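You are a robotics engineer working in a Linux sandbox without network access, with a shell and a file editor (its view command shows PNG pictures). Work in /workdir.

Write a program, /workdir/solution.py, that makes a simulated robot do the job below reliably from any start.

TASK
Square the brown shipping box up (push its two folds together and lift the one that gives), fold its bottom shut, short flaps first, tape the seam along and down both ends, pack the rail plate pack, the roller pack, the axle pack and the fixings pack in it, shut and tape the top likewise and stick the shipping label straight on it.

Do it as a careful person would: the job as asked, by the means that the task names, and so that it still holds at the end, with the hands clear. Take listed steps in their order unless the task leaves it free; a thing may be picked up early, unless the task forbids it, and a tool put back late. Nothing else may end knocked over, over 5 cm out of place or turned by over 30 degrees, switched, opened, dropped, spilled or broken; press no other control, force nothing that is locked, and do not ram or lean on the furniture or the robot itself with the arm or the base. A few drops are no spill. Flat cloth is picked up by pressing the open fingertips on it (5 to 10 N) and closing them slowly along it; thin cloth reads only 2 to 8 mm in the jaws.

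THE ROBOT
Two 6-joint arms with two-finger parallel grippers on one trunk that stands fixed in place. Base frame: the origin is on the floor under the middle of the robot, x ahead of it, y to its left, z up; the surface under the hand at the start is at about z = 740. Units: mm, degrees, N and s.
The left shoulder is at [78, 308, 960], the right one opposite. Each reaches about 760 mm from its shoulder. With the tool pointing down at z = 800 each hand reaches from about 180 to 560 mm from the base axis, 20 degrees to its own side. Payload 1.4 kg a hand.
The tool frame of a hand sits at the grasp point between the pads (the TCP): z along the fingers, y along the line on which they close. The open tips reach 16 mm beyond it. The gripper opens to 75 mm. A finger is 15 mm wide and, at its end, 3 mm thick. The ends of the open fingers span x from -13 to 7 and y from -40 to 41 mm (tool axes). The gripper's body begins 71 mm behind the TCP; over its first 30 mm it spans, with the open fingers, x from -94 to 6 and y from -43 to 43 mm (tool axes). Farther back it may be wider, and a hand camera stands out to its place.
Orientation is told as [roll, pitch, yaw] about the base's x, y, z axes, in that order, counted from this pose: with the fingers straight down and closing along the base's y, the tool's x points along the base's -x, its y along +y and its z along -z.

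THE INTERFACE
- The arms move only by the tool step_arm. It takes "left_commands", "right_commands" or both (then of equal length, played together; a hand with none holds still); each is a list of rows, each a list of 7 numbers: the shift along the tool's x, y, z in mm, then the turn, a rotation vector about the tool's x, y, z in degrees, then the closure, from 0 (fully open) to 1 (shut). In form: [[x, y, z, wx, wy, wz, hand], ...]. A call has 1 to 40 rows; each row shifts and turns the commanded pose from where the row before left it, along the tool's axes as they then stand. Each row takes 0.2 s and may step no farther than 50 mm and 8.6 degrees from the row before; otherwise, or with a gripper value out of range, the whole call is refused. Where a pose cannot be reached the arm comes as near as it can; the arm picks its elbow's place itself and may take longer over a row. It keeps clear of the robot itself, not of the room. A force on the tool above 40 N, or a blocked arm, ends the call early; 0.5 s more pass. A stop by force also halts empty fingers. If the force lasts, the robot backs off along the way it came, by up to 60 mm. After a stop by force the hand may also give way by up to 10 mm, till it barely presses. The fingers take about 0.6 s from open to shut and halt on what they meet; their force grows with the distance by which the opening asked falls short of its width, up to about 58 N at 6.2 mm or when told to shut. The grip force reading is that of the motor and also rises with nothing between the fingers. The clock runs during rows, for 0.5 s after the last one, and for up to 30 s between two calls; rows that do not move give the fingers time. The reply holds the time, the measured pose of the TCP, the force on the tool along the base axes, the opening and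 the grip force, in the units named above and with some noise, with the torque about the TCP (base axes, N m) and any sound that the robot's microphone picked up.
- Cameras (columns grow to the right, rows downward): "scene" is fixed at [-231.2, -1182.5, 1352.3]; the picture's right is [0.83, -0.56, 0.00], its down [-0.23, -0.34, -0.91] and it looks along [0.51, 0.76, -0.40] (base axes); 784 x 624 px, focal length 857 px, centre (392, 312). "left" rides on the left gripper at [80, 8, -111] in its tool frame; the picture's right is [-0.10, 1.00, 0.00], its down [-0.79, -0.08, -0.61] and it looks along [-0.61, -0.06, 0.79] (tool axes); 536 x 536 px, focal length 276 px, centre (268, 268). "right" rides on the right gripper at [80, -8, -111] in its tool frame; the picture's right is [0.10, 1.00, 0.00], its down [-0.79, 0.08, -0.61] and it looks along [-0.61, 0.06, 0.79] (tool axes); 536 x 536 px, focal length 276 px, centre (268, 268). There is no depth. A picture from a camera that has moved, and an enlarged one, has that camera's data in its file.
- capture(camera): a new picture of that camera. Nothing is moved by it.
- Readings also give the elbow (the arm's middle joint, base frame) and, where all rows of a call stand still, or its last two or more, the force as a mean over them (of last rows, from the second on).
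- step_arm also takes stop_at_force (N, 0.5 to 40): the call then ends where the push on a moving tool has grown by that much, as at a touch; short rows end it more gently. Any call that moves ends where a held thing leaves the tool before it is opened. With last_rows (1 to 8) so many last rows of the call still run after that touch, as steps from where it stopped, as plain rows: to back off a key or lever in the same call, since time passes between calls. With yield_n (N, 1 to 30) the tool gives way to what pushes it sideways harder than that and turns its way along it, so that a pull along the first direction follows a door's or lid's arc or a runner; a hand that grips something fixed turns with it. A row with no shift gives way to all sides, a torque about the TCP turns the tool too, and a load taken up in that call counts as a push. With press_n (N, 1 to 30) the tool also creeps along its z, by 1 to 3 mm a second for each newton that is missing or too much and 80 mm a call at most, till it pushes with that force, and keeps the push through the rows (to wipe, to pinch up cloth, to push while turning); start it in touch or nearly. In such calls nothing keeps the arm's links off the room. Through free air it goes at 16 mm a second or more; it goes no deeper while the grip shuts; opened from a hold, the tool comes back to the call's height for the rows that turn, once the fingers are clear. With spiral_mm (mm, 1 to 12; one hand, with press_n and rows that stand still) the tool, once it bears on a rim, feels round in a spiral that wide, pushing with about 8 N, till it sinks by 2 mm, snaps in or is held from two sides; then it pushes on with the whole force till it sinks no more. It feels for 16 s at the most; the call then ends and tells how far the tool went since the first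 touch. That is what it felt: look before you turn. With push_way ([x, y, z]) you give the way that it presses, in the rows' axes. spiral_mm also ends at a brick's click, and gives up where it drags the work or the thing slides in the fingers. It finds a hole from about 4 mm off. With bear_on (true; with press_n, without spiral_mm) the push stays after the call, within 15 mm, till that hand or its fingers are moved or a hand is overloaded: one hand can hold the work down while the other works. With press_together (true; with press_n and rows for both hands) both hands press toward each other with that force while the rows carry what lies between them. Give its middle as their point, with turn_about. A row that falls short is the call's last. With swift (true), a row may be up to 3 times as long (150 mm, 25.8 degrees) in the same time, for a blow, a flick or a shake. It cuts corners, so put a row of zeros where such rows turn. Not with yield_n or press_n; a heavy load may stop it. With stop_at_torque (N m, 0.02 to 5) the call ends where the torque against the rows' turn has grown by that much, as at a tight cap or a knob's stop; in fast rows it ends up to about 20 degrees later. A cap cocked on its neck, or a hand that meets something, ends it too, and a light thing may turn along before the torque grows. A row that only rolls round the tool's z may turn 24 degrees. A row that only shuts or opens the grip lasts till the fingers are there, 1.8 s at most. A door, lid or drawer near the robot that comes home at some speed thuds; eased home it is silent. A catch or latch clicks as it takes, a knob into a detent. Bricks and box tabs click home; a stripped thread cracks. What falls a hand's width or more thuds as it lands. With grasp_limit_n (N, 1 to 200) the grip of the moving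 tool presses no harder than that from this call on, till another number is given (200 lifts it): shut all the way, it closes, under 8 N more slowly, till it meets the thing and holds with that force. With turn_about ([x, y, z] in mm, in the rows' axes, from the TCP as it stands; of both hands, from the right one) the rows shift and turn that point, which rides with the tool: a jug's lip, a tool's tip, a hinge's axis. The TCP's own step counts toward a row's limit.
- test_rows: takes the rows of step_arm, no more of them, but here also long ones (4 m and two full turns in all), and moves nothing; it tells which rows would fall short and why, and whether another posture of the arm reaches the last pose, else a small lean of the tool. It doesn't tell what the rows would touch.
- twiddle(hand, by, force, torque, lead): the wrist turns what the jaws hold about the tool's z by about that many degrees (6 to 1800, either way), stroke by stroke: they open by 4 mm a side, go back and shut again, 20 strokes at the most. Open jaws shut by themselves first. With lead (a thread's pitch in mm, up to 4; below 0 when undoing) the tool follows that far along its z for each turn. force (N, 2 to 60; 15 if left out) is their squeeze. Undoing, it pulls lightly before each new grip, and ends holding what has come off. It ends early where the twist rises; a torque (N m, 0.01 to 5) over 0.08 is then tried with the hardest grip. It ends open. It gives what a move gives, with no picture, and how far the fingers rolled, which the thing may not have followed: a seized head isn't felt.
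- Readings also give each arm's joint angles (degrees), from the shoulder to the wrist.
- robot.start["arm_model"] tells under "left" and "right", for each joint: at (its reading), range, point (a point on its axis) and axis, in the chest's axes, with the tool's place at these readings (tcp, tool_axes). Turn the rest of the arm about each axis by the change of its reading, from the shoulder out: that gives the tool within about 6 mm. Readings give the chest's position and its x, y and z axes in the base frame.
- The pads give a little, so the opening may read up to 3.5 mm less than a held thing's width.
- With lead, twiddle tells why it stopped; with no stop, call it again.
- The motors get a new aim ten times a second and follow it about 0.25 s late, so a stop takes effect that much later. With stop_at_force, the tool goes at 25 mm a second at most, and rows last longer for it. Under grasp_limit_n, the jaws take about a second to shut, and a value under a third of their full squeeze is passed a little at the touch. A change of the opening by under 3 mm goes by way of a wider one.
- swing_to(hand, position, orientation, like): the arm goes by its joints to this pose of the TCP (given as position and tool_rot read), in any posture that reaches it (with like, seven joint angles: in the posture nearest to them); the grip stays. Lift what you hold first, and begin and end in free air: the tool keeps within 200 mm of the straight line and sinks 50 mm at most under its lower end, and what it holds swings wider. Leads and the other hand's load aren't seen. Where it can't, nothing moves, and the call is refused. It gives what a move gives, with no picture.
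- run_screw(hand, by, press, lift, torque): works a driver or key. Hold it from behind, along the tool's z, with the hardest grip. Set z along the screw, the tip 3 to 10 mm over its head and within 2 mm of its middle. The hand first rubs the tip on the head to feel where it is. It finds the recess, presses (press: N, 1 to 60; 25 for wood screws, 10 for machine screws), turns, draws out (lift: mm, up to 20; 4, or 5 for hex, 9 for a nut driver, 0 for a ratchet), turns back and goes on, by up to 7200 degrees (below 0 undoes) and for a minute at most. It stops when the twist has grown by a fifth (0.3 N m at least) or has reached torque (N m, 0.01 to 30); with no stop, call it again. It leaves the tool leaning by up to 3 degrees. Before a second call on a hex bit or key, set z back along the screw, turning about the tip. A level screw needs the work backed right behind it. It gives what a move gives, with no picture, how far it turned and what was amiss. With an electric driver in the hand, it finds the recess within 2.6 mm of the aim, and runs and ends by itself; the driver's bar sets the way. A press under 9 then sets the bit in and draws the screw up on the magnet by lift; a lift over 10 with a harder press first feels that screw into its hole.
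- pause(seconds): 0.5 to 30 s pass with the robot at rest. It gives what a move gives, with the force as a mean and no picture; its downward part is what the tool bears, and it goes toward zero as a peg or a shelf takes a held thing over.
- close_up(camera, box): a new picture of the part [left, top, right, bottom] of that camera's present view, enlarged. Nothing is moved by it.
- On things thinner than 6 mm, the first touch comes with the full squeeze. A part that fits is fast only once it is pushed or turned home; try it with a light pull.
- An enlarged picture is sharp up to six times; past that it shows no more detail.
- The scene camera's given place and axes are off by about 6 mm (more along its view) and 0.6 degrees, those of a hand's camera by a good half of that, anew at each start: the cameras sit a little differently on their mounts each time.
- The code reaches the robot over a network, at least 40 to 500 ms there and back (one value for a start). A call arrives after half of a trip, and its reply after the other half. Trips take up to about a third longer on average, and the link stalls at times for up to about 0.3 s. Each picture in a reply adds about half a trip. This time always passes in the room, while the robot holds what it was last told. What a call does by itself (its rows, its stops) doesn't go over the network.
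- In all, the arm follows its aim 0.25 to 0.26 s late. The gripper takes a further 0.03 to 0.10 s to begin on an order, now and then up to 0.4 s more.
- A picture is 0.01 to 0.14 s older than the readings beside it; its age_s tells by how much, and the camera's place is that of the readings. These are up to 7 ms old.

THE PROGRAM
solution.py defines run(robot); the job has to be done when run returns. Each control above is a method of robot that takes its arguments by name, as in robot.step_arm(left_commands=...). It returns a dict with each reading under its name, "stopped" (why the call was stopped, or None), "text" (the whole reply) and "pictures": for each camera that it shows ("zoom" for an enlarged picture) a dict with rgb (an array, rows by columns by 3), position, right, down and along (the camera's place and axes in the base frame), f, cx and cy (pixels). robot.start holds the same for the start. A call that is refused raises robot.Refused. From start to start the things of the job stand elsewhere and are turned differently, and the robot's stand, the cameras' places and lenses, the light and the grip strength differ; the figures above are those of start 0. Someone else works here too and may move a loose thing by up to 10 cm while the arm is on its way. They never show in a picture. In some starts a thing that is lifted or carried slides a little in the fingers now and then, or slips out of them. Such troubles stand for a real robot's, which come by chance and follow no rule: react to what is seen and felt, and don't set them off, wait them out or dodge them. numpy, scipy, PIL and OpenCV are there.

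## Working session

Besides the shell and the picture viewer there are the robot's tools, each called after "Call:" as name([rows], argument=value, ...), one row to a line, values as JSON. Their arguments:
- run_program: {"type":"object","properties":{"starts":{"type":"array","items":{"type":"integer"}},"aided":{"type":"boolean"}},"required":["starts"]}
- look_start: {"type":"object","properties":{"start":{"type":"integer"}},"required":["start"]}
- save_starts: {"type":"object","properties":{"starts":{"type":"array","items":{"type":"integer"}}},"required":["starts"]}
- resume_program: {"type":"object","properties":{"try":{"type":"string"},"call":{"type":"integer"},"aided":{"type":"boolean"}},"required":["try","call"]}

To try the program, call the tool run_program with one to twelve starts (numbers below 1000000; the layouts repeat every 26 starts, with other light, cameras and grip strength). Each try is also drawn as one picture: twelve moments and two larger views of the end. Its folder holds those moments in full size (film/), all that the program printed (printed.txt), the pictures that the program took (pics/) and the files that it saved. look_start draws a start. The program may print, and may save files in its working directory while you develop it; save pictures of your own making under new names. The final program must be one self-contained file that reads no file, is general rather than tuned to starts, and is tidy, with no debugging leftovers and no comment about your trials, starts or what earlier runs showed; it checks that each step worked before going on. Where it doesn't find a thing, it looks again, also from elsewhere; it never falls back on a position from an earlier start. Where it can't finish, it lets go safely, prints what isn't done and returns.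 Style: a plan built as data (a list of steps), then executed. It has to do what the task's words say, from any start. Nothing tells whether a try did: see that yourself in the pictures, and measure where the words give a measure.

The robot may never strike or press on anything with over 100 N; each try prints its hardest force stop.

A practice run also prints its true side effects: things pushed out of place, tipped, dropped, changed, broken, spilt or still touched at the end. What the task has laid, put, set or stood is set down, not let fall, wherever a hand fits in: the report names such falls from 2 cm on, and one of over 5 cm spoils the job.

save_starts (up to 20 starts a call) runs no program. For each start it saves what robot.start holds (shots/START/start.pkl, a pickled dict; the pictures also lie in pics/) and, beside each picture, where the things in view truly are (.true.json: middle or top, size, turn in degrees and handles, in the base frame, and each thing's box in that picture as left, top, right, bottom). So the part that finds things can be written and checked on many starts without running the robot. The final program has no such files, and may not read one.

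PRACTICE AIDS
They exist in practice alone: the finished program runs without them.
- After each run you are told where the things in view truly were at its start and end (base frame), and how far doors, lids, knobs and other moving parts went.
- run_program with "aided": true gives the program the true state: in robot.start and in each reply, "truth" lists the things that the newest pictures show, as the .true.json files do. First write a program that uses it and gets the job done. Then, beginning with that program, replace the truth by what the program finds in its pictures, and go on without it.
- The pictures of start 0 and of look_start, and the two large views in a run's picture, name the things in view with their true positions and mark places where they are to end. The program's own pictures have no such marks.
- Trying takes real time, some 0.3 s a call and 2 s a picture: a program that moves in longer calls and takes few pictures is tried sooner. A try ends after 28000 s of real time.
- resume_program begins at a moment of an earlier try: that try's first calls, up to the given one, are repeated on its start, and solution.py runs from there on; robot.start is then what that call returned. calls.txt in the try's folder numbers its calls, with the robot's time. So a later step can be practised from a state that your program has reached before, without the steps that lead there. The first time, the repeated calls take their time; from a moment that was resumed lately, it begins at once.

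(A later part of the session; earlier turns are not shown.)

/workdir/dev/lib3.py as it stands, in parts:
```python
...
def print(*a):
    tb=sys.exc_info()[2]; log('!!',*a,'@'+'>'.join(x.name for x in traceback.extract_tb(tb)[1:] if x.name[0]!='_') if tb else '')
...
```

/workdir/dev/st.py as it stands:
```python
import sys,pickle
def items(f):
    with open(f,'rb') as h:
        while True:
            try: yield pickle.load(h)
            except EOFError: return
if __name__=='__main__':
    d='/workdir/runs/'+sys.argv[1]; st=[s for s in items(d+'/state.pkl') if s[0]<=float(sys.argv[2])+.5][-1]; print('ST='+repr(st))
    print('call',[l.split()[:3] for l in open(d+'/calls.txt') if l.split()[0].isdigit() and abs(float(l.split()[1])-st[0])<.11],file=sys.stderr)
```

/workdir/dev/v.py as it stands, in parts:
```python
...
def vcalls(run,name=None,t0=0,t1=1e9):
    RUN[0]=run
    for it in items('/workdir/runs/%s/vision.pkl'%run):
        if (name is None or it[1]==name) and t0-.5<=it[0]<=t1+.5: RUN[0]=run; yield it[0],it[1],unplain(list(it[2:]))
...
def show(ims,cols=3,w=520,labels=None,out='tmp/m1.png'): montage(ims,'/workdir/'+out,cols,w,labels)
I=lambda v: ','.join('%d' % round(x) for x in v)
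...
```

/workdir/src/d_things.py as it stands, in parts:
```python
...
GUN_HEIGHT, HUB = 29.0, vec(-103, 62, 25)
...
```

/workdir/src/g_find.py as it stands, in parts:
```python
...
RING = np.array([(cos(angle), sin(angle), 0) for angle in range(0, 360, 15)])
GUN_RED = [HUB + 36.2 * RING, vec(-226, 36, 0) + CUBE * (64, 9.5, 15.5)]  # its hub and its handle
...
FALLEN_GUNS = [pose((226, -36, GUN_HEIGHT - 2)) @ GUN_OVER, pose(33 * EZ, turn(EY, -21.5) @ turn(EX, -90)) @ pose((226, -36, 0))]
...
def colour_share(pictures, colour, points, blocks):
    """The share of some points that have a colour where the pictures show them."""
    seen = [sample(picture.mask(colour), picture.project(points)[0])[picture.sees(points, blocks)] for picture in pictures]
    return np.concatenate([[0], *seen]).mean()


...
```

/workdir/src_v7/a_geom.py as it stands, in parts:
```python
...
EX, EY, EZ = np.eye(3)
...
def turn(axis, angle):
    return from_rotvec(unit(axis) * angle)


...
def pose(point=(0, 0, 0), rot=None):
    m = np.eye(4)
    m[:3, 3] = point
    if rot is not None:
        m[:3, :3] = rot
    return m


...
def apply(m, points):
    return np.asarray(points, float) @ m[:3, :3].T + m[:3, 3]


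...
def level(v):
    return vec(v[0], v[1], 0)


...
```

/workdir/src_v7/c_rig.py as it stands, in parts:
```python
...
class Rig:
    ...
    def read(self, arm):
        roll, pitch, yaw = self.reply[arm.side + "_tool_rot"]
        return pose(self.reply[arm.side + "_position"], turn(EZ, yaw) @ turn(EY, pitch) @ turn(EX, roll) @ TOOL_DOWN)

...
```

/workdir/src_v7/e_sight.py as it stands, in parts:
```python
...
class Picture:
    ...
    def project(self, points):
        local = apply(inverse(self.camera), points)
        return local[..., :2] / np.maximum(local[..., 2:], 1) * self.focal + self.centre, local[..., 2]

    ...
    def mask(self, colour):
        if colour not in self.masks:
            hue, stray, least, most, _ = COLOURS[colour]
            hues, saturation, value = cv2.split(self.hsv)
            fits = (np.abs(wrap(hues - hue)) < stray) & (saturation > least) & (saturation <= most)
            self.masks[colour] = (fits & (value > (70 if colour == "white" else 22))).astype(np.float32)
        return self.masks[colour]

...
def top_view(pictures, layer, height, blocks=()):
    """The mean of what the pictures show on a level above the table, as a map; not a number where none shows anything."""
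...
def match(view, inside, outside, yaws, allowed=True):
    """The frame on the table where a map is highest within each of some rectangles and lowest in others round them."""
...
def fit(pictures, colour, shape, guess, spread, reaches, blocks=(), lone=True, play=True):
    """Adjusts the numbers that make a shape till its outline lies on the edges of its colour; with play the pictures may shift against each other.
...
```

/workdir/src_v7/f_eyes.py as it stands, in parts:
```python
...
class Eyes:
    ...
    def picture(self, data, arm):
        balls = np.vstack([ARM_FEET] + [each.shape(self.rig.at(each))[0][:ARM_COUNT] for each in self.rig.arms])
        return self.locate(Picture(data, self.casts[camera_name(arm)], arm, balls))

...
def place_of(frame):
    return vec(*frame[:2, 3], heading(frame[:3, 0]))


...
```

```bash
cd /workdir && cat dev/v.py && cat tmp/g5.py && grep -n "def draw_gun_nearer" -A32 src_v7/n_tape.py && cat src/f_eyes.py | sed -n 1,50p && cat src/e_sight.py
```

```text
# offline replay of the finders: exec(open('dev/v.py').read()); for t,name,args in vcalls('057_start28','find_gun'): ...
exec(open('/workdir/dev/off.py').read())
import json,os,pickle
from st import items
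RUN=[None]
def load_picture(d):
    fs=sorted((f for f in glob.glob('/workdir/runs/%s/pics/*.png'%RUN[0]) if '/000_' not in f),key=lambda f:int(os.path.basename(f).split('_')[0])); f=fs[d['index']]
    data=json.load(open(f[:-3]+'json')); data['rgb']=cv2.imread(f)[...,::-1].copy()
    arm=None
    if d['side']!='scene': arm=Arm(d['side']); arm.set_errors(d['errors'])
    p=Picture(data,d['cast'],arm,np.vstack([ARM_FEET,d['balls']])); p.camera=d['camera']; p.file=f; return p
def unplain(o):
    if isinstance(o,tuple):
        if o[0]=='np': return np.array(o[1]) if o[1]!=[] else np.zeros((0,4))
        if o[0]=='Picture': return load_picture(unplain(o[1]))
        x=object.__new__(globals()[o[0]]); x.__dict__.update(unplain(o[1])); return x
    if isinstance(o,dict): return {k:unplain(v) for k,v in o.items()}
    return [unplain(v) for v in o] if isinstance(o,list) else o
def vcalls(run,name=None,t0=0,t1=1e9):
    RUN[0]=run
    for it in items('/workdir/runs/%s/vision.pkl'%run):
        if (name is None or it[1]==name) and t0-.5<=it[0]<=t1+.5: RUN[0]=run; yield it[0],it[1],unplain(list(it[2:]))
def state(run,t):
    st=[s for s in items('/workdir/runs/%s/state.pkl'%run) if s[0]<=t+.5][-1]
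    arms,scene,casts,errors,gauge=unplain(list(st[1:]))
    for k,v in Scene().__dict__.items(): scene.__dict__.setdefault(k,v)
    g=object.__new__(Rig); g.left,g.right=g.arms=Arm('left'),Arm('right'); g.command,g.aim,g.squeeze={},{},{}
    for A,(c,a,s,o,l,e) in zip(g.arms,arms): g.command[A],g.aim[A],g.squeeze[A],A.opening,A.load=c,a,s,o,l; A.set_errors(e)
    g.at=lambda A:g.aim[A]
    return NS(rig=g,scene=scene,time=st[0])
def show(ims,cols=3,w=520,labels=None,out='tmp/m1.png'): montage(ims,'/workdir/'+out,cols,w,labels)
I=lambda v: ','.join('%d' % round(x) for x in v)
def call_picture(run,call):
    t=[float(l.split()[1]) for l in open('/workdir/runs/%s/calls.txt'%run) if l.split()[0]==str(call)][0]
    st=[s for s in items('/workdir/runs/%s/state.pkl'%run) if s[0]<=t+.01][-1]; job=state(run,st[0]-.49)
    eyes=object.__new__(Eyes); eyes.rig=job.rig; _,_,eyes.casts,eyes.errors,_=unplain(list(st[1:]))
    k=[int(l.split()[0]) for l in open('/workdir/runs/%s/calls.txt'%run) if 'capture' in l or 'close_up' in l].index(call); f=sorted((f for f in glob.glob('/workdir/runs/%s/pics/*.png'%run) if '/000_' not in f),key=lambda f:int(os.path.basename(f).split('_')[0]))[k]; data=json.load(open(f[:-3]+'json')); data['rgb']=cv2.imread(f)[...,::-1].copy()
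    arm=min((None,*job.rig.arms),key=lambda A: norm(vec(*data['position'])-((job.rig.at(A)@MOUNTS[A.side])[:3,3] if A else (-231,-1182,1352))))
    p=eyes.picture(data,arm); p.file=f; return job,p
exec(open('dev/v.py').read())
import re
for run in sys.argv[1:]:
    L=[l for l in open('runs/%s/log.txt'%run) if re.match(r'\d+   gun \d',l)]
    for k,((t,n,a),l) in enumerate(zip(vcalls(run,'find_gun',0,800),L)):
        a=list(a)+[None,True][len(a)-2:]
        t0=time.time(); r=find_gun(*a); now='NONE' if r is None else I(place_of(r))+(' z%.1f'%r[2,2] if r[2,2]<0.5 else '')
        if now!=l.split()[3]: print(run[-2:],l.strip()[:40],'->',now,'%.1fs'%(time.time()-t0),flush=True)
37:def draw_gun_nearer(job):
38-    """Hooks the shut fingers behind the handle and pulls it in."""
39-    rig, scene, right = job.rig, job.scene, job.rig.right
40-    gun, blocks = scene.gun, scene.blocks("gun")
41-    way = np.sign(apply(inverse(gun), ARM_BASE["right"])[1] - 36)
42-
43-    def hooking(pulled, up, *lean):
44-        return tip_at(apply(gun, (-255, 36 + way * pulled, up - 15)), pointing(*lean))
45-
46-    lean = choose(right, lambda *lean: [(hooking(*stage, *lean), blocks) for stage in ((-45, 60), (-45, 0), (45, 0))], [(-10, 25, 45), (-45, -25, 10), (-150, 0, 150)])
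47-    rig.travel(right, hooking(-45, 60, *lean), scene.blocks(), 0)
48-    if strayed(gun, see_gun(job, roam=False), 12, 4):
49-        raise Trouble("the tape gun is no longer where it was")
50-    rig.move({right: [hooking(*stage, *lean) for stage in ((-45, 0), (45, 0), (20, 0), (10, 70))]}, speed=50, rest=1)
51-    see_gun(job)
52-
53-
54-def slide_gun(job, goal):
55-    """Slides and turns the gun on the table."""
56-    rig, scene, right = job.rig, job.scene, job.rig.right
57-    if sliding_grip(job, scene.gun)[1] < 0:
58-        draw_gun_nearer(job)
59-    grip, room = sliding_grip(job, scene.gun, goal)
60-    if room < -8:
61-        raise Trouble("the tape gun is out of reach")
62-    grip_handle(job, grip)
63-    scene.gun = goal
64-    rig.move({right: goal @ grip}, rest=2)
65-    rig.settle(right, goal @ grip)
66-    rig.jaws(right, 70)
67-    rig.move({right: goal @ grip @ pose(-80 * EZ)}, rest=1)
68-    see_gun(job)
69-
# ---------------------------------------------------------------- the cameras

ARM_ERRORS = (0.5, 0.5, 0.5, 3, 3, 3, 10, 5, 4, 0.4, 0.5, 0.01, 2.5, 2.5, 5, 0.35, 0.35, 0.25)  # their usual sizes
MOUNTS = {name: pose((80.3, -8.1 * side, -110.5), camera_axes((0.098 * side, 0.995, 0), (-0.787, 0.077 * side, -0.612), (-0.609, 0.06 * side, 0.791)))
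          for name, side in (("left", -1), ("right", 1))}
CAMERA_ERRORS = (6, 6, 12, 0.6, 0.6, 0.6)
ARM_FEET = np.array([(*(base - down * EZ), 42) for base in ARM_BASE.values() for down in (45, 85)])
CARD_COLOUR = (160, 133, 97)


def camera_name(arm):
    return arm.side if arm else "scene"


def colour_cast(rgb):
    smooth = cv2.GaussianBlur(rgb.astype(np.float32), (0, 0), 1)
    grey = smooth.mean(axis=2)
    pale = (smooth.min(axis=2) > 0.68 * smooth.max(axis=2)) & (grey > 70) & (smooth.max(axis=2) < 250)
    return np.median(smooth[pale] / grey[pale][:, None], axis=0)


class Eyes:
    """Takes pictures and knows from where."""

    def __init__(self, rig):
        self.rig, self.first = rig, rig.robot.start["pictures"]
        self.casts = {name: colour_cast(data["rgb"]) for name, data in self.first.items()}
        self.errors = np.zeros(6)

    def locate(self, picture):
        """Sets where a picture was truly taken from."""
        arm = picture.arm
        if arm is None:
            picture.camera = picture.given @ small_pose(self.errors)
        else:
            tool = arm.against_load(arm.true_pose(picture.given @ inverse(MOUNTS[arm.side])), -FLEX)
            picture.camera = tool @ MOUNTS[arm.side] @ small_pose(arm.errors[12:])
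        return picture

    def picture(self, data, arm):
        balls = np.vstack([ARM_FEET] + [each.shape(self.rig.at(each))[0][:ARM_COUNT] for each in self.rig.arms])
        return self.locate(Picture(data, self.casts[camera_name(arm)], arm, balls))

    def shoot(self, arm=None, window=None):
        """A picture by an arm's camera or the fixed one, or of a window in its view."""
        robot, name = self.rig.robot, camera_name(arm)
        reply = robot.capture(camera=name) if window is None else robot.close_up(camera=name, box=[int(edge) for edge in window])
        return self.picture(next(iter(reply["pictures"].values())), arm)

    def look(self, points, margin=40.0, cameras=None):
# ---------------------------------------------------------------- pictures

# A colour: its hue and how far that may stray, its least and most saturation, and the mix of red, green and blue that brings it out.
COLOURS = {"card": (34, 9, 0.25, 0.68, (1, 0, -1)), "rail plate": (222, 14, 0.33, 1, (-1, 0, 1)), "roller": (22, 6, 0.45, 1, (1, 0, -1)),
           "axle": (134, 22, 0.24, 1, (-1.4, 2, -0.6)), "fixings": (47, 7, 0.45, 1, (0.5, 0.5, -1)), "gun": (2, 11, 0.4, 1, (1, -1, 0)),
           "tape": (31, 9, 0.52, 1, (1, 0, -1)), "white": (0, 999, -1, 0.22, (0, 0, 0.6))}
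CUBE = np.array([(x, y, z) for x in (-1, 1) for y in (-1, 1) for z in (-1, 1)], float)
MAP_STEP = 4.0
MAP_X, MAP_Y = np.meshgrid(np.arange(120, 984, MAP_STEP), np.arange(-840, 600, MAP_STEP))


def corners(blocks):
    return [apply(frame, CUBE * half) for frame, half in blocks]


def camera_axes(right, down, along):
    u, _, v = np.linalg.svd(np.column_stack([right, down, along]))
    return u @ v


class Picture:
    """A picture with true colours, the arm that took it, its camera's given and true pose, and the balls of the arms as they stood."""

    def __init__(self, data, cast, arm, balls):
        self.raw, self.arm, self.balls = data["rgb"], arm, balls
        self.given = self.camera = pose(data["position"], camera_axes(data["right"], data["down"], data["along"]))
        self.focal, self.centre, self.size = data["f"], vec(data["cx"], data["cy"]) - 0.5, vec(*self.raw.shape[1::-1])
        self.balance(cast)

    def balance(self, cast):
        self.rgb, self.masks = self.raw / np.float32(cast), {}
        self.hsv = cv2.cvtColor(cv2.GaussianBlur(self.rgb, (0, 0), 0.8), cv2.COLOR_RGB2HSV)

    def project(self, points):
        local = apply(inverse(self.camera), points)
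        return local[..., :2] / np.maximum(local[..., 2:], 1) * self.focal + self.centre, local[..., 2]

    def sees(self, points, blocks=()):
        """Which points lie in the picture and are hidden neither by the robot nor by blocks."""
        pixels, depth = self.project(points)
        seen = (depth > 20) & np.all((pixels > 3) & (pixels < self.size - 4), axis=1)
        eye = self.camera[:3, 3]
        rays, balls = points - eye, self.balls[np.linalg.norm(self.balls[:, :3] - eye, axis=1) > 65]
        centres, lengths = balls[:, :3] - eye, np.sum(rays ** 2, axis=1)[:, None]
        dots = rays @ centres.T
        shares = np.clip(dots / lengths, 0, 1)
        seen &= np.all(np.sum(centres ** 2, axis=1) - 2 * shares * dots + shares ** 2 * lengths > (balls[:, 3] + 7) ** 2, axis=1)
        for frame, half in [*blocks, *STAND_BLOCKS]:
            start, way = apply(inverse(frame), eye), rays @ frame[:3, :3] + 1e-9
            near, far = np.sort([(-half - start) / way, (half - start) / way], axis=0)
            seen &= np.maximum(near.max(axis=1), 0) > np.minimum(far.min(axis=1), 1)
        return seen

    def colours(self, points, blocks=()):
        """The colours at those of some points that it shows."""
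        return sample(self.rgb, self.project(points)[0])[self.sees(points, blocks)]

    def mask(self, colour):
        if colour not in self.masks:
            hue, stray, least, most, _ = COLOURS[colour]
            hues, saturation, value = cv2.split(self.hsv)
            fits = (np.abs(wrap(hues - hue)) < stray) & (saturation > least) & (saturation <= most)
            self.masks[colour] = (fits & (value > (70 if colour == "white" else 22))).astype(np.float32)
        return self.masks[colour]

    def filled(self, colour):
        """The patches of a colour with whatever they enclose."""
        mask = self.mask(colour).astype(np.uint8)
        for patch in cv2.findContours(mask, cv2.RETR_EXTERNAL, cv2.CHAIN_APPROX_SIMPLE)[0]:
            cv2.fillConvexPoly(mask, cv2.convexHull(patch), 1)
        return mask.astype(np.float32)


def sample(image, pixels):
    grid = np.clip(pixels, -9, 9999).astype(np.float32).reshape(len(pixels), -1, 2)
    return cv2.remap(image, grid, None, cv2.INTER_LINEAR, borderMode=cv2.BORDER_REPLICATE).reshape(pixels.shape[:-1] + image.shape[2:])


def top_view(pictures, layer, height, blocks=()):
    """The mean of what the pictures show on a level above the table, as a map; not a number where none shows anything."""
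    points = np.dstack([MAP_X, MAP_Y, np.full(MAP_X.shape, TABLE + height)])
    sparse, total, count = points[1::3, 1::3], 0.0, 0.0
    for picture in pictures:
        seen = np.kron(picture.sees(sparse.reshape(-1, 3), blocks).reshape(sparse.shape[:2]), np.ones((3, 3)))
        rays = points - picture.camera[:3, 3]
        weight = seen * np.maximum(-rays[..., 2], 0) ** 2 / np.sum(rays ** 2, axis=2)
        total, count = total + weight * sample(layer(picture), picture.project(points)[0]), count + weight
    return total / np.where(count > 0.01, count, np.nan)


def match(view, inside, outside, yaws, allowed=True):
    """The frame on the table where a map is highest within each of some rectangles and lowest in others round them."""
    half = int(np.max(np.abs(outside)) * 1.42 / MAP_STEP) + 1
    x, y = np.meshgrid(*[np.arange(-half, half + 1) * MAP_STEP] * 2)
    layers, best = np.dstack([np.nan_to_num(view), np.isfinite(view)]).astype(np.float32), (-1.0, np.eye(4))

    def mean(area):
        total, seen = cv2.split(cv2.filter2D(layers, -1, np.float32(area / area.sum()), borderType=cv2.BORDER_CONSTANT))
        return total / np.where(seen > 0.4, seen, np.nan), seen

    for yaw in yaws:
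        u, v = x * cos(yaw) + y * sin(yaw), y * cos(yaw) - x * sin(yaw)
        within, around = (np.array([(u > a) & (v > b) & (u < c) & (v < d) for a, b, c, d in areas]) for areas in (inside, outside))
        high, seen = np.min([mean(area) for area in within], axis=0)
        contrast = np.nan_to_num(high - mean(around.any(axis=0) & ~within.any(axis=0))[0]) * (1 + seen) * allowed
        at = np.unravel_index(np.argmax(contrast), contrast.shape)
        if contrast[at] > best[0]:
            best = contrast[at], flat_pose(MAP_X[at], MAP_Y[at], TABLE, yaw)
    return best[1]


class Outline:
    """Points along the outline of some convex solids in a picture, and the edges of a colour found near them."""

    def __init__(self, picture, colour, solids, reach, blocks, lone, play, shift):
        pixels, depth = picture.project(np.vstack(solids))
        self.picture, self.play = picture, play * (1 + depth.mean() / 350)
        cover, marks, first = np.zeros(picture.rgb.shape[:2], np.uint8), [], 0
        for solid in solids if depth.min() > 20 else []:
            ring = first + cv2.convexHull(np.float32(pixels[first:first + len(solid)]), returnPoints=False).ravel()
            cv2.fillConvexPoly(cover, np.int32(np.round(pixels[ring])), 1)
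            for a, b in zip(ring, np.roll(ring, -1)):
                count = round(norm(solid[a - first] - solid[b - first]) / 8)
                marks += [(a, b, (k + 0.5) / count) for k in range(count)]
            first += len(solid)
        marks = np.reshape(marks, (-1, 3))
        self.ends, self.shares = marks[:, :2].astype(int), marks[:, 2:]
        self.normals = (pixels[self.ends[:, 1]] - pixels[self.ends[:, 0]])[:, ::-1] * (1, -1)
        self.normals /= np.linalg.norm(self.normals, axis=1)[:, None] + 1e-9
        points = self.points(solids)
        self.edges, depth = picture.project(points)
        self.scale, self.expected = depth / picture.focal, 0
        if len(marks):
            self.keep(picture.sees(points, blocks) & (sample(cover, self.edges + 2.5 * self.normals) == 0))
            self.expected = len(self.edges)
        if self.expected:
            self.edges += self.play * shift / self.scale[:, None]
            self.seek(colour, reach, lone)

    def points(self, solids):
        ends = np.vstack(solids)[self.ends]
        return ends[:, 0] + self.shares * (ends[:, 1] - ends[:, 0])

    def keep(self, which):
        self.ends, self.shares, self.normals, self.edges, self.scale = (
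            values[which] for values in (self.ends, self.shares, self.normals, self.edges, self.scale))

    def seek(self, colour, reach, lone):
        """Moves each point across the outline to where the colour falls off; lone tells that it does not go on beyond."""
        reaches = np.maximum(reach / self.scale, 2.5)[:, None]
        steps = np.arange(-int(min(reaches.max(), 120)) - 4, int(min(reaches.max(), 120)) + 4.1, 0.5)
        lines, aside = self.edges[:, None] + steps[:, None] * self.normals[:, None], (self.normals[:, ::-1] * (1, -1))[:, None]
        rgb, mask = (np.mean([sample(image, lines + k * aside) for k in (-2, -1, 0, 1, 2)], axis=0)
                     for image in (self.picture.rgb, self.picture.mask(colour)))
        key = rgb @ COLOURS[colour][4]
        fall = sum(np.roll(key, k, axis=1) - np.roll(key, -k, axis=1) for k in (1, 2)) / 2
        merit = fall * np.roll(mask, 5, axis=1) * (1 - 0.75 * lone * np.roll(mask, -6, axis=1)) * np.clip(2 - 2 * (steps / reaches) ** 2, 0, 1)
        best = np.argmax(merit, axis=1)[:, None]
        peak = np.take_along_axis(fall, best, axis=1)
        weights = np.maximum(fall - 0.5 * peak, 0) * (np.abs(steps - steps[best]) < 2.1) + 1e-9
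        self.edges = self.edges + self.normals * (weights @ steps / weights.sum(axis=1))[:, None]
        self.keep((peak[:, 0] > 6) & (merit.max(axis=1) > 2.5))

    def misfit(self, solids):
        return np.sum((self.picture.project(self.points(solids))[0] - self.edges) * self.normals, axis=1) * self.scale


def fit(pictures, colour, shape, guess, spread, reaches, blocks=(), lone=True, play=True):
    """Adjusts the numbers that make a shape till its outline lies on the edges of its colour; with play the pictures may shift against each other.

    Gives the numbers, the share of the outline that is borne out, and how unsure each number is."""
    guess, spread, count = np.array(guess, float), np.array(spread, float), len(guess)
    change = np.zeros(count + 2 * len(pictures))

    def misfits(change):
        solids = shape(guess + change[:count] * spread)
        return np.concatenate([[]] + [outline.misfit(solids) for outline in outlines]) + shifts @ change[count:]

    for reach in reaches:
        outlines = [Outline(picture, colour, shape(guess + change[:count] * spread), reach, blocks, lone, play and len(pictures) > 1, shift)
                    for picture, shift in zip(pictures, change[count:].reshape(-1, 2))]
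        grain = np.maximum(np.concatenate([[]] + [outline.scale for outline in outlines]), 1)
        shifts = block_diag(np.zeros((0, 0)), *(outline.normals * outline.play for outline in outlines))
        off, step = misfits(change), np.zeros(len(change))
        slopes = np.column_stack([(misfits(change + 0.01 * axis) - off) * 100 for axis in np.eye(count, len(change))] + [shifts])
        for _ in range(8):
            weights = 1 / (1 + ((off + slopes @ step) / np.maximum(reach / 4, grain)) ** 2) / (4 * grain ** 2 + reach ** 2 / 4)
            firmness = (slopes.T * weights) @ slopes + np.eye(len(change))
            step = -np.linalg.solve(firmness, (slopes.T * weights) @ off + change)
        change += step
    borne = np.sum(np.abs(misfits(change)) < 1.5 + grain) / max(12, sum(outline.expected for outline in outlines))
    return guess + change[:count] * spread, borne, spread * np.sqrt(np.diag(np.linalg.inv(firmness))[:count])
```

```bash
cd /workdir && sed -n 50,64p src/f_eyes.py; cat > tmp/h1.py <<'EOF'
exec(open('dev/v.py').read())
ims=[]
for run,t0,t1 in (('064_start2',117,117),('064_start17',186,186),('064_start17',201,201),('064_start4',164,164)):
    for t,n,a in vcalls(run,'find_gun',t0,t1):
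        if len(a[0])==3:
            for p in (a[0][0],a[0][2]):
                im=p.raw[...,::-1].copy()
                last=a[2]
                for q in p.project(apply(last,np.vstack(GUN_RED)))[0]: cv2.circle(im,tuple(np.int32(np.clip(q,-999,9999))),1,(0,255,0),-1)
                ims.append(im)
show(ims,4,480)
EOF
python3 tmp/h1.py
```

```text
    def look(self, points, margin=40.0, cameras=None):
        """Enlarged pictures by all the cameras that have some points in view."""
        pictures = []
        for arm in cameras or (None, *self.rig.arms):
            view = self.picture(self.first[camera_name(arm)], arm)
            if arm:
                view.camera = self.rig.at(arm) @ MOUNTS[arm.side]
            pixels, depth = view.project(points)
            if view.sees(points).mean() > 0.2 and depth.min() > 25:
                low, high = np.maximum(pixels.min(axis=0), 0), np.minimum(pixels.max(axis=0), view.size)
                half = view.size / 2 * max(0.25, *((high - low + 2 * margin * view.focal / depth.mean()) / view.size))
                middle = np.clip((low + high) / 2, half, view.size - half)
                pictures.append(self.shoot(arm, (*(middle - half), *(middle + half)) if half[0] < 0.4 * view.size[0] else None))
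        return pictures
```

View /workdir/tmp/m1.png

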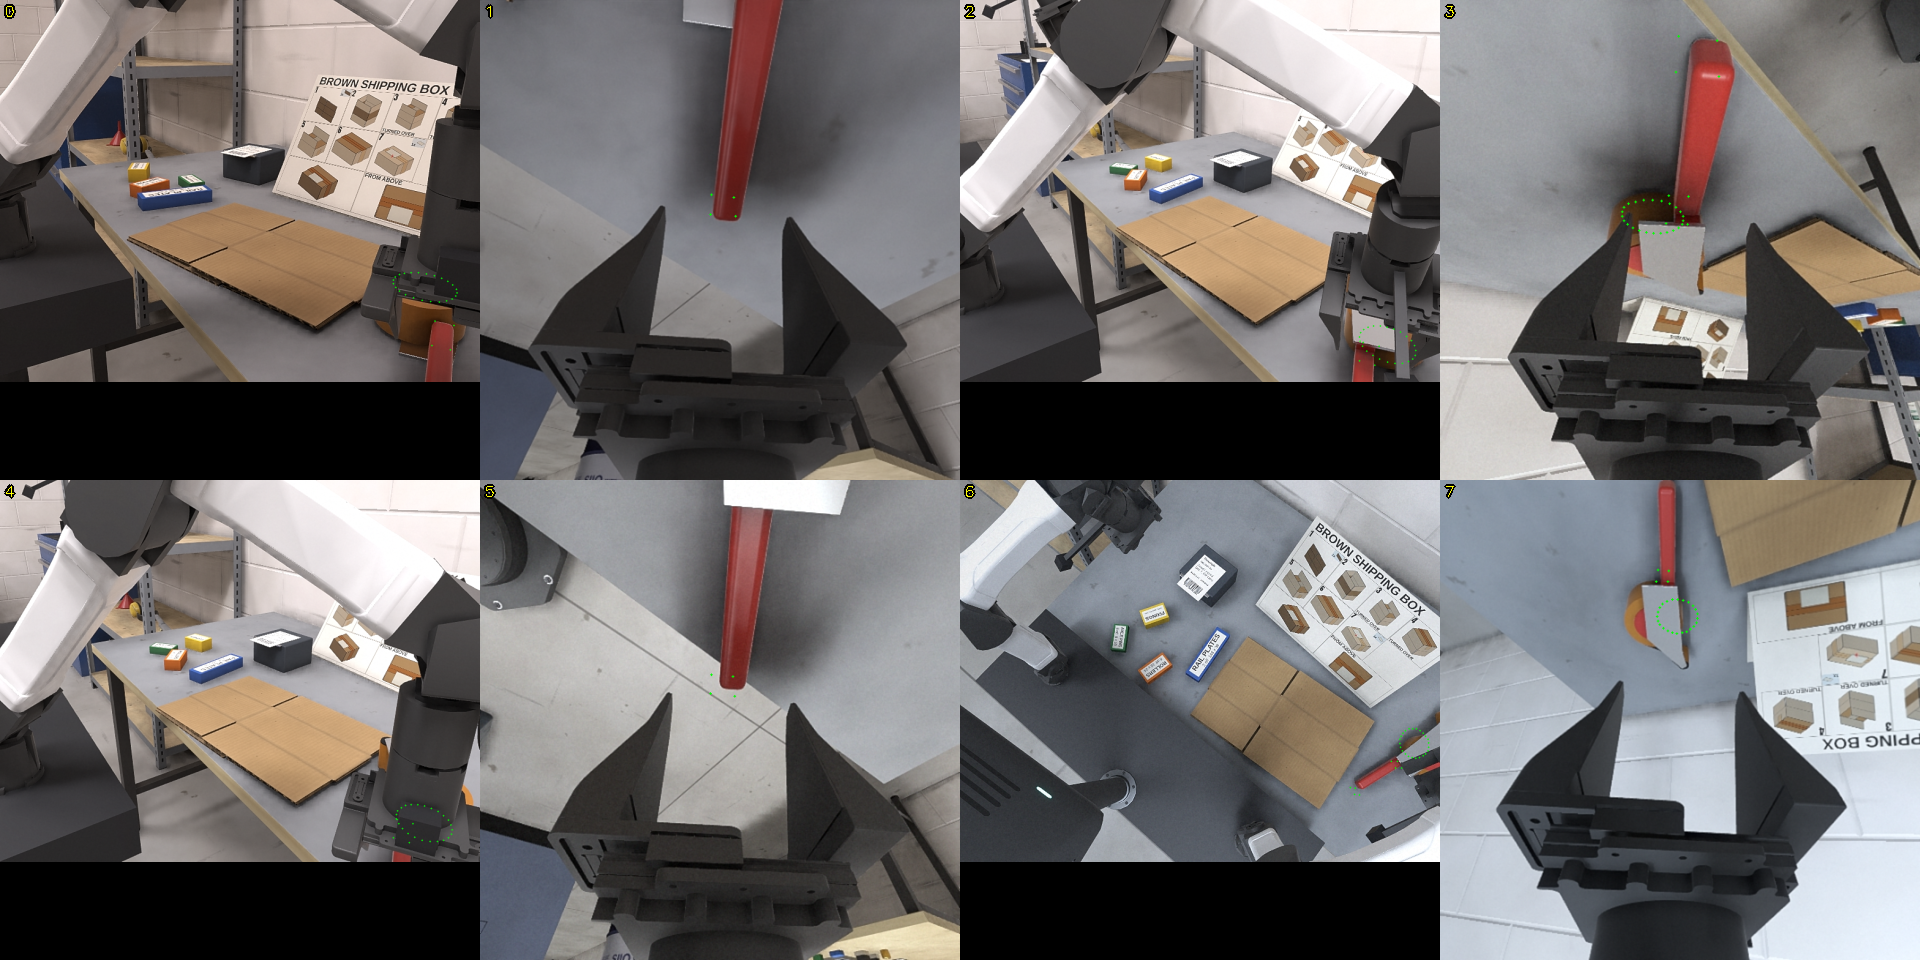

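```bash
cd /workdir && cat > tmp/h2.py <<'EOF'
exec(open('dev/v.py').read())
ims=[]
for run,t0,t1 in (('064_start4',155,171),('064_start17',158,194),('063_start72',500,3000)):
    for t,n,a in list(vcalls(run,'find_gun',t0,t1))[:9]:
        pictures,blocks,last,area=a
        red=top_view(pictures, lambda picture: picture.mask("gun"), 42, blocks)
        frame = match(red, [(-55, -9, 0, 9), (0, -9, 55, 9)], [(-75, -40, 75, 40)], range(0, 180, 6), area)
        out=[]
        for yaw in (0,180):
            gun=frame @ pose(rot=turn(EZ, yaw)) @ FALLEN_GUNS[0]
            sh=colour_share(pictures, "tape", apply(gun, level(HUB) + 50 * RING), blocks)
            def placed(numbers, frame=gun): return pose(frame[:3, 3] + (*numbers[:2], 0), turn(EZ, numbers[2]) @ frame[:3, :3])
            nn,b,u=fit(pictures,'gun',lambda numbers:[apply(placed(numbers),GUN_RED[1])],(0,0,0),(15,15,15),(20,12,6,4,3),blocks)
            sh2=colour_share(pictures, "tape", apply(placed(nn), level(HUB) + 50 * RING), blocks)
            out.append('%s sh%.2f>%.2f n%s b%.2f u%.1f'%(I(place_of(gun)),sh,sh2,I(nn),b,max(u)))
        print(run[-7:],int(t),len(pictures),I(place_of(frame)),'|',' | '.join(out))
EOF
python3 tmp/h2.py
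```

```text
_start4 155 2 384,-468,156 | 163,-409,156 sh0.00>0.00 n0,-15,3 b0.93 u2.9 | 605,-527,-24 sh0.18>0.25 n6,12,4 b0.93 u3.1
_start4 155 3 384,-468,162 | 158,-432,162 sh0.00>0.00 n4,4,-1 b0.95 u3.1 | 610,-504,-18 sh0.12>0.11 n2,-5,-1 b0.95 u3.7
_start4 163 3 380,-464,162 | 154,-428,162 sh0.00>0.00 n9,4,-2 b0.90 u3.4 | 606,-500,-18 sh0.15>0.17 n6,-11,-2 b0.90 u3.6
_start4 170 6 384,-464,162 | 158,-428,162 sh0.00>0.00 n5,5,-2 b0.93 u3.1 | 610,-500,-18 sh0.23>0.24 n2,-11,-2 b0.93 u3.0
start17 157 2 388,-472,162 | 162,-436,162 sh0.00>0.00 n8,2,-1 b0.87 u2.8 | 614,-508,-18 sh0.26>0.29 n6,-8,-1 b0.87 u2.9
start17 157 3 388,-472,162 | 162,-436,162 sh0.00>0.00 n8,1,-1 b0.89 u2.8 | 614,-508,-18 sh0.35>0.35 n7,-5,-1 b0.92 u3.0
start17 165 3 400,-472,162 | 174,-436,162 sh0.00>0.00 n-2,2,-1 b0.80 u3.9 | 626,-508,-18 sh0.35>0.34 n-3,-5,-1 b0.82 u3.8
start17 170 2 404,-476,162 | 178,-440,162 sh0.00>0.00 n-8,6,-1 b0.85 u2.8 | 630,-512,-18 sh0.35>0.34 n-9,-3,-1 b0.85 u3.1
start17 185 2 420,-588,36 | 582,-426,36 sh0.15>0.17 n-5,-10,-2 b0.96 u2.6 | 258,-750,-144 sh0.00>0.00 n-13,-2,-1 b0.96 u2.7
start17 185 3 420,-588,36 | 582,-426,36 sh0.11>0.16 n-6,-8,-1 b0.98 u2.6 | 258,-750,-144 sh0.00>0.00 n-11,-3,-1 b0.98 u2.7
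start17 194 3 400,-592,30 | 578,-448,30 sh0.30>0.28 n5,8,2 b0.94 u3.4 | 222,-736,-150 sh0.00>0.00 n13,-2,1 b0.92 u4.1
start72 579 2 420,-548,42 | 564,-370,42 sh0.15>0.10 n12,0,-2 b1.00 u2.8 | 276,-726,-138 sh0.00>0.00 n0,10,-2 b1.00 u2.5
start72 588 3 424,-540,42 | 568,-362,42 sh0.21>0.18 n6,-5,-1 b0.89 u2.5 | 280,-718,-138 sh0.00>0.00 n-3,3,-1 b0.89 u2.5
start72 647 2 428,-540,42 | 572,-362,42 sh0.12>0.06 n3,-6,-2 b1.00 u2.9 | 284,-718,-138 sh0.00>0.00 n-7,2,-2 b1.00 u3.0
start72 680 3 692,-464,84 | 680,-235,84 sh0.27>0.33 n-1,-3,5 b0.80 u5.0 | 704,-693,-96 sh0.00>0.00 n29,0,3 b0.75 u5.6
start72 680 3 692,-464,84 | 680,-235,84 sh0.27>0.34 n-1,-3,5 b0.80 u5.0 | 704,-693,-96 sh0.00>0.00 n29,0,3 b0.75 u5.6
start72 688 3 692,-464,84 | 680,-235,84 sh0.28>0.34 n-1,-3,5 b0.81 u5.0 | 704,-693,-96 sh0.00>0.00 n29,0,3 b0.75 u5.6
start72 695 6 688,-456,78 | 700,-227,78 sh0.31>0.33 n-20,-11,11 b0.79 u3.6 | 676,-685,-102 sh0.01>0.03 n57,-9,9 b0.75 u3.9
start72 707 9 700,-460,96 | 641,-239,96 sh0.20>0.33 n34,-1,-6 b0.81 u3.1 | 759,-681,-84 sh0.02>0.01 n-12,-10,-6 b0.82 u3.2
start72 720 12 700,-460,96 | 641,-239,96 sh0.23>0.35 n35,-1,-6 b0.80 u2.6 | 759,-681,-84 sh0.01>0.01 n-13,-11,-6 b0.80 u2.7
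```

```bash
cd /workdir
grep -n "held thing left" runs/0{57,58,59,60,61,62,63}_*/log.txt | cut -c1-220; cat dev/mv.sh; head -c 1500 runs/063_start72/moves.txt; cat dev/lib3.py
```

```text
runs/057_start39/log.txt:53:422 !! Trouble: stopped in row 1 (right hand): the held thing left the tool; the commanded pose is now the measured one @tape_seam>roll_tape_on>roll>move
runs/060_start37/log.txt:52:418 !! Trouble: stopped in row 6 (right hand): the held thing left the tool; the commanded pose is now the measured one @tape_seam>take_gun>move
runs/060_start38/log.txt:12:113 !! Trouble: stopped in row 4 (left hand): the held thing left the tool; the commanded pose is now the measured one @clear_work_place>set_pack_aside>take_pack>move
runs/060_start53/log.txt:90:672 !! Trouble: stopped in row 4 (left hand): the held thing left the tool; the commanded pose is now the measured one @put_in_box>take_pack>move
runs/060_start53/log.txt:131:946 !! Trouble: stopped in row 29 (right hand): the held thing left the tool; the commanded pose is now the measured one @tape_seam>lay_gun_down>travel>move
runs/061_start43/log.txt:84:727 !! Trouble: stopped in row 1 (left hand): the held thing left the tool; the commanded pose is now the measured one @square_box>clear_work_place>set_pack_aside>travel>move
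runs/061_start44/log.txt:40:409 !! Trouble: stopped in row 7 (right hand): the held thing left the tool; the commanded pose is now the measured one @tape_seam>roll_tape_on>travel>move
runs/061_start46/log.txt:13:118 !! Trouble: stopped in row 8 (left hand): the held thing left the tool; the commanded pose is now the measured one @clear_work_place>set_pack_aside>travel>move
runs/063_start54/log.txt:44:498 !! Trouble: stopped in row 25 (right hand): the held thing left the tool; the commanded pose is now the measured one @tape_seam>lay_gun_down>travel>move
runs/063_start55/log.txt:83:692 !! Trouble: stopped in row 10 (left hand): the held thing left the tool; the commanded pose is now the measured one @put_in_box>travel>move
runs/063_start55/log.txt:115:800 !! Trouble: stopped in row 3 (left hand): the held thing left the tool; the commanded pose is now the measured one @put_in_box>set_pack_aside>travel>move
runs/063_start70/log.txt:16:154 !! Trouble: stopped in row 4 (right hand): the held thing left the tool; the commanded pose is now the measured one @clear_work_place>set_pack_aside>take_pack>move
runs/063_start70/log.txt:59:508 !! Trouble: stopped in row 17 (right hand): the held thing left the tool; the commanded pose is now the measured one @tape_seam>roll_tape_on>travel>move
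runs/063_start72/log.txt:86:670 !! Trouble: stopped in row 15 (right hand): the held thing left the tool; the commanded pose is now the measured one @tape_seam>roll_tape_on>travel>move
runs/063_start93/log.txt:92:862 !! Trouble: stopped in row 7 (right hand): the held thing left the tool; the commanded pose is now the measured one @tape_seam>roll_tape_on>roll>move
runs/063_start93/log.txt:119:1003 !! Trouble: stopped in row 1 (left hand): the held thing left the tool; the commanded pose is now the measured one @put_in_box>travel>move
#!/bin/bash
# dev/mv.sh RUN T0 T1
awk -v a=$2 -v b=$3 '$1>=a && $1<=b' /workdir/runs/$1/moves.txt | cut -c1-${4:-170}
1 == survey (1)
4 travel L 356,259,1086 F0,0,0 | W2 b0/0/0/0 t0/?/0/0 r0 512,-282,747,-90
6 travel R 332,-427,1087 F0,-1,-1 | t?/0/0/?
11 travel L 450,-17,971 F0,0,0 | t0/?/?/0 512,-282,747,-90
14 travel L 363,-55,884 F0,-1,1 | 512,-282,747,-91
17 travel L 506,-2,937 F-1,-1,0 
20 travel L 349,59,975 F0,-1,-1 | 512,-282,747,-90
25 travel L 276,-52,947 F0,0,0 
28 travel L 336,-166,919 F2,-4,1 | t0/?/0/0
32 travel L 314,227,1044 F1,0,0 | t?/0/0/?
37 travel L 356,258,1088 F-1,0,-1 | b?/0/0/0 512,-282,747,-91
40 travel R 397,-415,883 F-1,1,0 | b0/0/0/0 512,-282,747,-90
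44 travel R 312,-545,934 F1,-1,0 | 512,-282,747,-91
52 travel R 425,-325,927 F-1,1,0 | 512,-282,747,-90
57 travel R 294,-149,1077 F0,-1,0 | b0/?/0/0 t?/?/?/?
59 travel R 326,-111,882 F0,0,1 | b0/0/0/0 t0/?/?/0 r0 512,-282,747,-90
66 travel R 396,-141,932 F0,2,-1 
73 travel R 333,-428,1084 F1,0,-1 | t?/0/0/? 512,-282,747,-91
73 calibrated q0.91/5.1 0,-2 2,-1,1,7 -1,0,1,0
73   board 804,-320,0 edges 316,396
73   feeder 15 690,-58,-1 err -2,0,0 q1.00/1.0
73   gun 15 775,-666,6  q0.94/2.1
73   pack 15 rail 435,-27,4 err 0,-2,0 q0.91/0.7
73   pack 15 roll 409,117,93 err 1,-1,0 q0.89/1.0
73   pack 15 axle 669,137,155 err 1,1,1 q0.31/2.8
73   pack 15 fixi 505,80,143 err 1,0,1 q0.28/1.8
73 calibrated q0.91/5.1 0,-2 2,-1,1,7 -1,0,1,1
73 == clear_work_place (161)
106 travel L -252,-77,63 F1,1,-1 | t0/?/?/0 512,-280,747,-91
106   pack 2 rail 439,-26,4 err 4,-1,0 q1.00/1.5
109 take_pack L -251,-73,45 F0,1,0 
110 settle L -254,-

# ---- dev harness
import pickle, time, builtins, sys, traceback
np.set_printoptions(precision=1, suppress=True, linewidth=170)
JOB=[None]; TRUE={}; GAUGE=[np.eye(4)]; T0=time.time(); NPIC=[0]
def now(): return JOB[0].rig.reply['time'] if JOB[0] else 0
def log(*a,f='log.txt'):
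    for name in {f,'moves.txt'}:
        with open(name,'a') as h: builtins.print('%.0f'%now(),*a,file=h)
def print(*a):
    tb=sys.exc_info()[2]; log('!!',*a,'@'+'>'.join(x.name for x in traceback.extract_tb(tb)[1:] if x.name[0]!='_') if tb else '')
I=lambda v: ','.join('%d' % round(x) for x in v)
def things(t):
    if isinstance(t, dict): t = t.get('things', t)
    return {x['name'].replace('brown shipping box ', ''): x for x in t or []}
def note_truth(r):
    for k,v in things(r.get('truth')).items(): TRUE[k]=dict(v,at=now())
def fresh(k): return k in TRUE and TRUE[k]['at']>=now()-.01
def true_state():
    t=TRUE; g=lambda k: '%d'%t[k]['now'] if fresh(k) and 'now' in t[k] else '?'
    w=g('left wall') if g('left wall')!='?' else g('right wall')
    fl=lambda e: '/'.join(g('%s %s flap'%(k,e)) for k in ('left','right','back','front'))
    return 'W%s b%s t%s'%(w,fl('bottom'),fl('top')) if t else ''
def true_middle():
    t=TRUE
    for a,b in (('left wall','right wall'),('brown shipping box','back wall')):
        if fresh(a) and fresh(b):
            yaw=heading(np.subtract(t['right wall']['centre'],t['left wall']['centre'])) if a=='left wall' else t['brown shipping box']['yaw']
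            return flat_pose(*np.add(t[a]['centre'],t[b]['centre'])/2,wrap(yaw+80,180)-80)
def true_roll():
    for s in SIDES:
        if fresh(s+' wall') and fresh(s+' top flap') and TRUE[s+' top flap']['now']<20:
            d=np.subtract(TRUE[s+' top flap']['centre'],TRUE[s+' wall']['centre']); return ['r%d'%(round(heading((-np.sign(d[0])*-norm(d[:2]),-d[2]))/2)*2%360)]
    return []
def true_frame(k): return flat_pose(*TRUE[k]['centre'],TRUE[k]['yaw']) if fresh(k) else None
def err(mine,true,per=360):
    if true is None or mine is None: return ''
    d=place_of(GAUGE[0]@mine)-place_of(true); return 'err %s'%I([d[0],d[1],wrap(d[2],per)])
def plain(o):
    if isinstance(o,np.ndarray): return ('np',o.tolist())
    if isinstance(o,(Box,Scene,Load)): return (type(o).__name__,plain(o.__dict__))
    if isinstance(o,Picture): return ('Picture',plain(dict(index=o.index,cast=o.cast,camera=o.camera,balls=o.balls.round(1),side=camera_name(o.arm),errors=o.arm.errors if o.arm else 0)))
    if isinstance(o,dict): return {k:plain(v) for k,v in o.items()}
    if isinstance(o,(list,tuple)): return [plain(v) for v in o]
    return o.item() if isinstance(o,np.generic) else o
def unplain(o):
    if isinstance(o,tuple):
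        if o[0]=='np': return np.array(o[1]) if o[1]!=[] else np.zeros((0,4))
        if o[0]=='Picture': return load_picture(unplain(o[1]))
        x=object.__new__(globals()[o[0]]); x.__dict__.update(unplain(o[1])); return x
    if isinstance(o,dict): return {k:unplain(v) for k,v in o.items()}
    return [unplain(v) for v in o] if isinstance(o,list) else o
def record(f,*item):
    with open(f,'ab') as h: pickle.dump((now(),*plain(item)),h)
def save_state(job):
    g=job.rig; record('state.pkl',[[g.command[A],g.aim[A],g.squeeze[A],A.opening,A.load,A.errors] for A in g.arms],job.scene,job.eyes.casts,job.eyes.errors,GAUGE[0])
def restore(robot,st):
    if not all(k in (robot.start.get('pictures') or {}) for k in ('scene','left','right')): robot.start['pictures']={k:robot.capture(camera=k)['pictures'][k] for k in ('scene','left','right')}; NPIC[0]=3
    job=Job(robot); g=job.rig; arms,job.scene,job.eyes.casts,job.eyes.errors,GAUGE[0]=unplain(list(st[1:]))
    for k,v in Scene().__dict__.items(): job.scene.__dict__.setdefault(k,v)
    for A,(c,a,s,o,l,e) in zip(g.arms,arms): g.command[A],g.aim[A],g.squeeze[A],A.opening,A.load=c,a,s,o,l; A.set_errors(e)
    return job
def hook(owner,name):
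    def deco(f):
        old=getattr(owner,name) if owner else globals()[name]
        def _w(*a,**k): return f(old,*a,**k)
        setattr(owner,name,_w) if owner else globals().__setitem__(name,_w)
    return deco
@hook(Job,'__init__')
def _h(old,job,robot): old(job,robot); JOB[0]=job; note_truth(robot.start)
@hook(Job,'manages')
def _h(old,job,action,*a):
    log('==',action.__name__,*[x for x in a if not isinstance(x,list)],'(%d)'%(time.time()-T0))
    try: return old(job,action,*a)
    except Exception: log('CRASH',traceback.format_exc()[-900:]); raise
@hook(Picture,'balance')
def _h(old,p,cast): old(p,cast); p.cast=np.array(cast)
@hook(Eyes,'shoot')
def _h(old,eyes,*a):
    robot=eyes.rig.robot
    class Spy:
        def __getattr__(s,k):
            def call(**kw): r=getattr(robot,k)(**kw); note_truth(r); return r
            return call
    eyes.rig.robot=Spy()
    try: p=old(eyes,*a)
    finally: eyes.rig.robot=robot
    p.index=NPIC[0]; NPIC[0]+=1; return p
@hook(Rig,'move')
def _h(old,g,paths,*a,**k):
    f=sys._getframe(2); tag=f.f_code.co_name[:9]
    try: old(g,paths,*a,**k)
    finally:
        note_truth(g.reply); job=JOB[0]; save_state(job); s=job.scene; F=s.box.frame if s.box is not None else np.eye(4)
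        if tag in('square_bo','squeeze'): F=s.box.base
        snd=[l for l in g.reply['text'].splitlines() if 'heard' in l.lower()]; m=true_middle()
        full=true_state().split()+true_roll()+([I([*(inverse(GAUGE[0])@m)[:3,3],place_of(m)[2]])] if m is not None else []); st=' '.join(w for w in full if w not in getattr(log,'st',())); log.st=full
        log(tag,*['%s %s F%s'%(A.side[0].upper(),I(apply(inverse(F),g.tip(A) if A.load.name!='gun' else (g.at(A)@inverse(A.load.grip))[:3,3])),I(F[:3,:3].T@g.force(A))) for A in paths],'| '+st if st else '',*snd,f='moves.txt')
        if 'out of reach' in g.reply['text']: log('!! text',[l for l in g.reply['text'].splitlines() if 'out of reach' in l][0][:250])
        if any(w in ' '.join(snd) for w in ('thud','crack')): log('!! sound',tag,*snd)
LAST=[None]
@hook(None,'fit')
def _h(old,*a,**k): LAST[0]=r=old(*a,**k); return r
Q=lambda: 'q%.2f/%.1f'%(LAST[0][1],max(LAST[0][2][:3]))
@hook(None,'calibrate')
def _h(old,eyes,pictures,*a):
    record('vision.pkl','calibrate',pictures); F=old(eyes,pictures,*a); T=true_frame('brown shipping box')
    if F is not None and T is not None: GAUGE[0]=pose(level(apply(T,85*EX)-apply(F,85*EX)))
    log('calibrated',Q(),I(GAUGE[0][:2,3]),*[I(a.errors[3:7]) for a in eyes.rig.arms]); return F
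def finder(name,say):
    @hook(None,name)
    def _h(old,*a):
        record('vision.pkl',name,*a); r=old(*a); log(' ',name[5:] if 'find' in name else name,len(a[0]) if isinstance(a[0],list) else '',*(['NONE',Q(),[x for x in a if isinstance(x,str)]] if r is None else say(r,*a))); return r
finder('find_pack',lambda r,p,name,*a:(name[:4],I(place_of(r)),err(r,true_frame(name+' pack'),180),Q()))
finder('find_gun',lambda r,*a:(I(place_of(r)),err(r@pose((-139,52,0)),true_frame('red tape gun')),Q()))
finder('find_feeder',lambda r,*a:(I(place_of(r)),err(r@pose(rot=turn(EZ,-90)),true_frame('shipping label')),Q()))
finder('find_box',lambda r,*a:('T%d'%r.turns,I(place_of(r.frame)),'s%d'%r.skew,I(r.upper.values()),err(r.frame,true_middle()),Q(),true_state()))
finder('find_in_hand',lambda r,p,name,s,grip:(name[:4],I(r[:3,3]-grip[:3,3]),I(to_rotvec(grip[:3,:3].T@r[:3,:3]))))
finder('taped',lambda r,*a:(r,))
@hook(None,'fit_on_table')
def _h(old,pics,colour,solids,guesses,*a,**k):
    r=old(pics,colour,solids,guesses,*a,**k); who=sys._getframe(2).f_code.co_name
    if who in('centre_in_box','<lambda>'):
        record('vision.pkl','fit_on_table',pics,colour,solids,guesses,*a); log('  lies',colour[:4],'NONE' if r is None else I(place_of(inverse(guesses[0])@r)),Q())
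    return r
@hook(None,'find_board')
def _h(old,table,flat): r=old(table,flat); log('  board',I(place_of(r)),'edges',I(find_table_edges(table))); return r
@hook(None,'choose')
def _h(old,arm,*a,**k):
    p,r=best_posture(arm,*a,**k); log('  choose',arm.side,round(r),I(p),f='log.txt' if r<5 else 'moves.txt')
    if r<-8: raise Trouble("the %s arm has no room for this" % arm.side)
    return p
@hook(None,'plan_pinning')
def _h(old,job,box,tries):
    r=old(job,box,tries)
    if tries>100: log('  pin',round(r[1]),I(r[0]))
    return r
def steps(job,first,last=99):
    for text,*step in PLAN[first:last]:
        if not job.gets_through(*step): log('!! FAILED',text); return False
    log('DONE'); return True
def explain(g,arm,goal,blocks):
    out=[]; o=g.other(arm).shape(g.at(g.other(arm)))[0]
    for e in (g.aim[arm],goal):
        b,sp=arm.shape(e); c=clearances(b,blocks); k=int(c.argmin()); B=min(blocks,key=lambda x:clearances(b[k:k+1],[x])[0])
        out.append('[q%s spare%d ball%d:%d vs %s other%d]'%(I(arm.joints(e)-arm.errors[:6]),sp,k,c[k],I(B[1]),between(b,o)))
    return ' '.join(out)
@hook(Rig,'travel')
def _h(old,g,arm,goal,blocks,*a):
    try: old(g,arm,goal,blocks,*a)
    except Trouble as t:
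        if 'free way' in str(t): log('!! why',explain(g,arm,goal,blocks))
        raise
```

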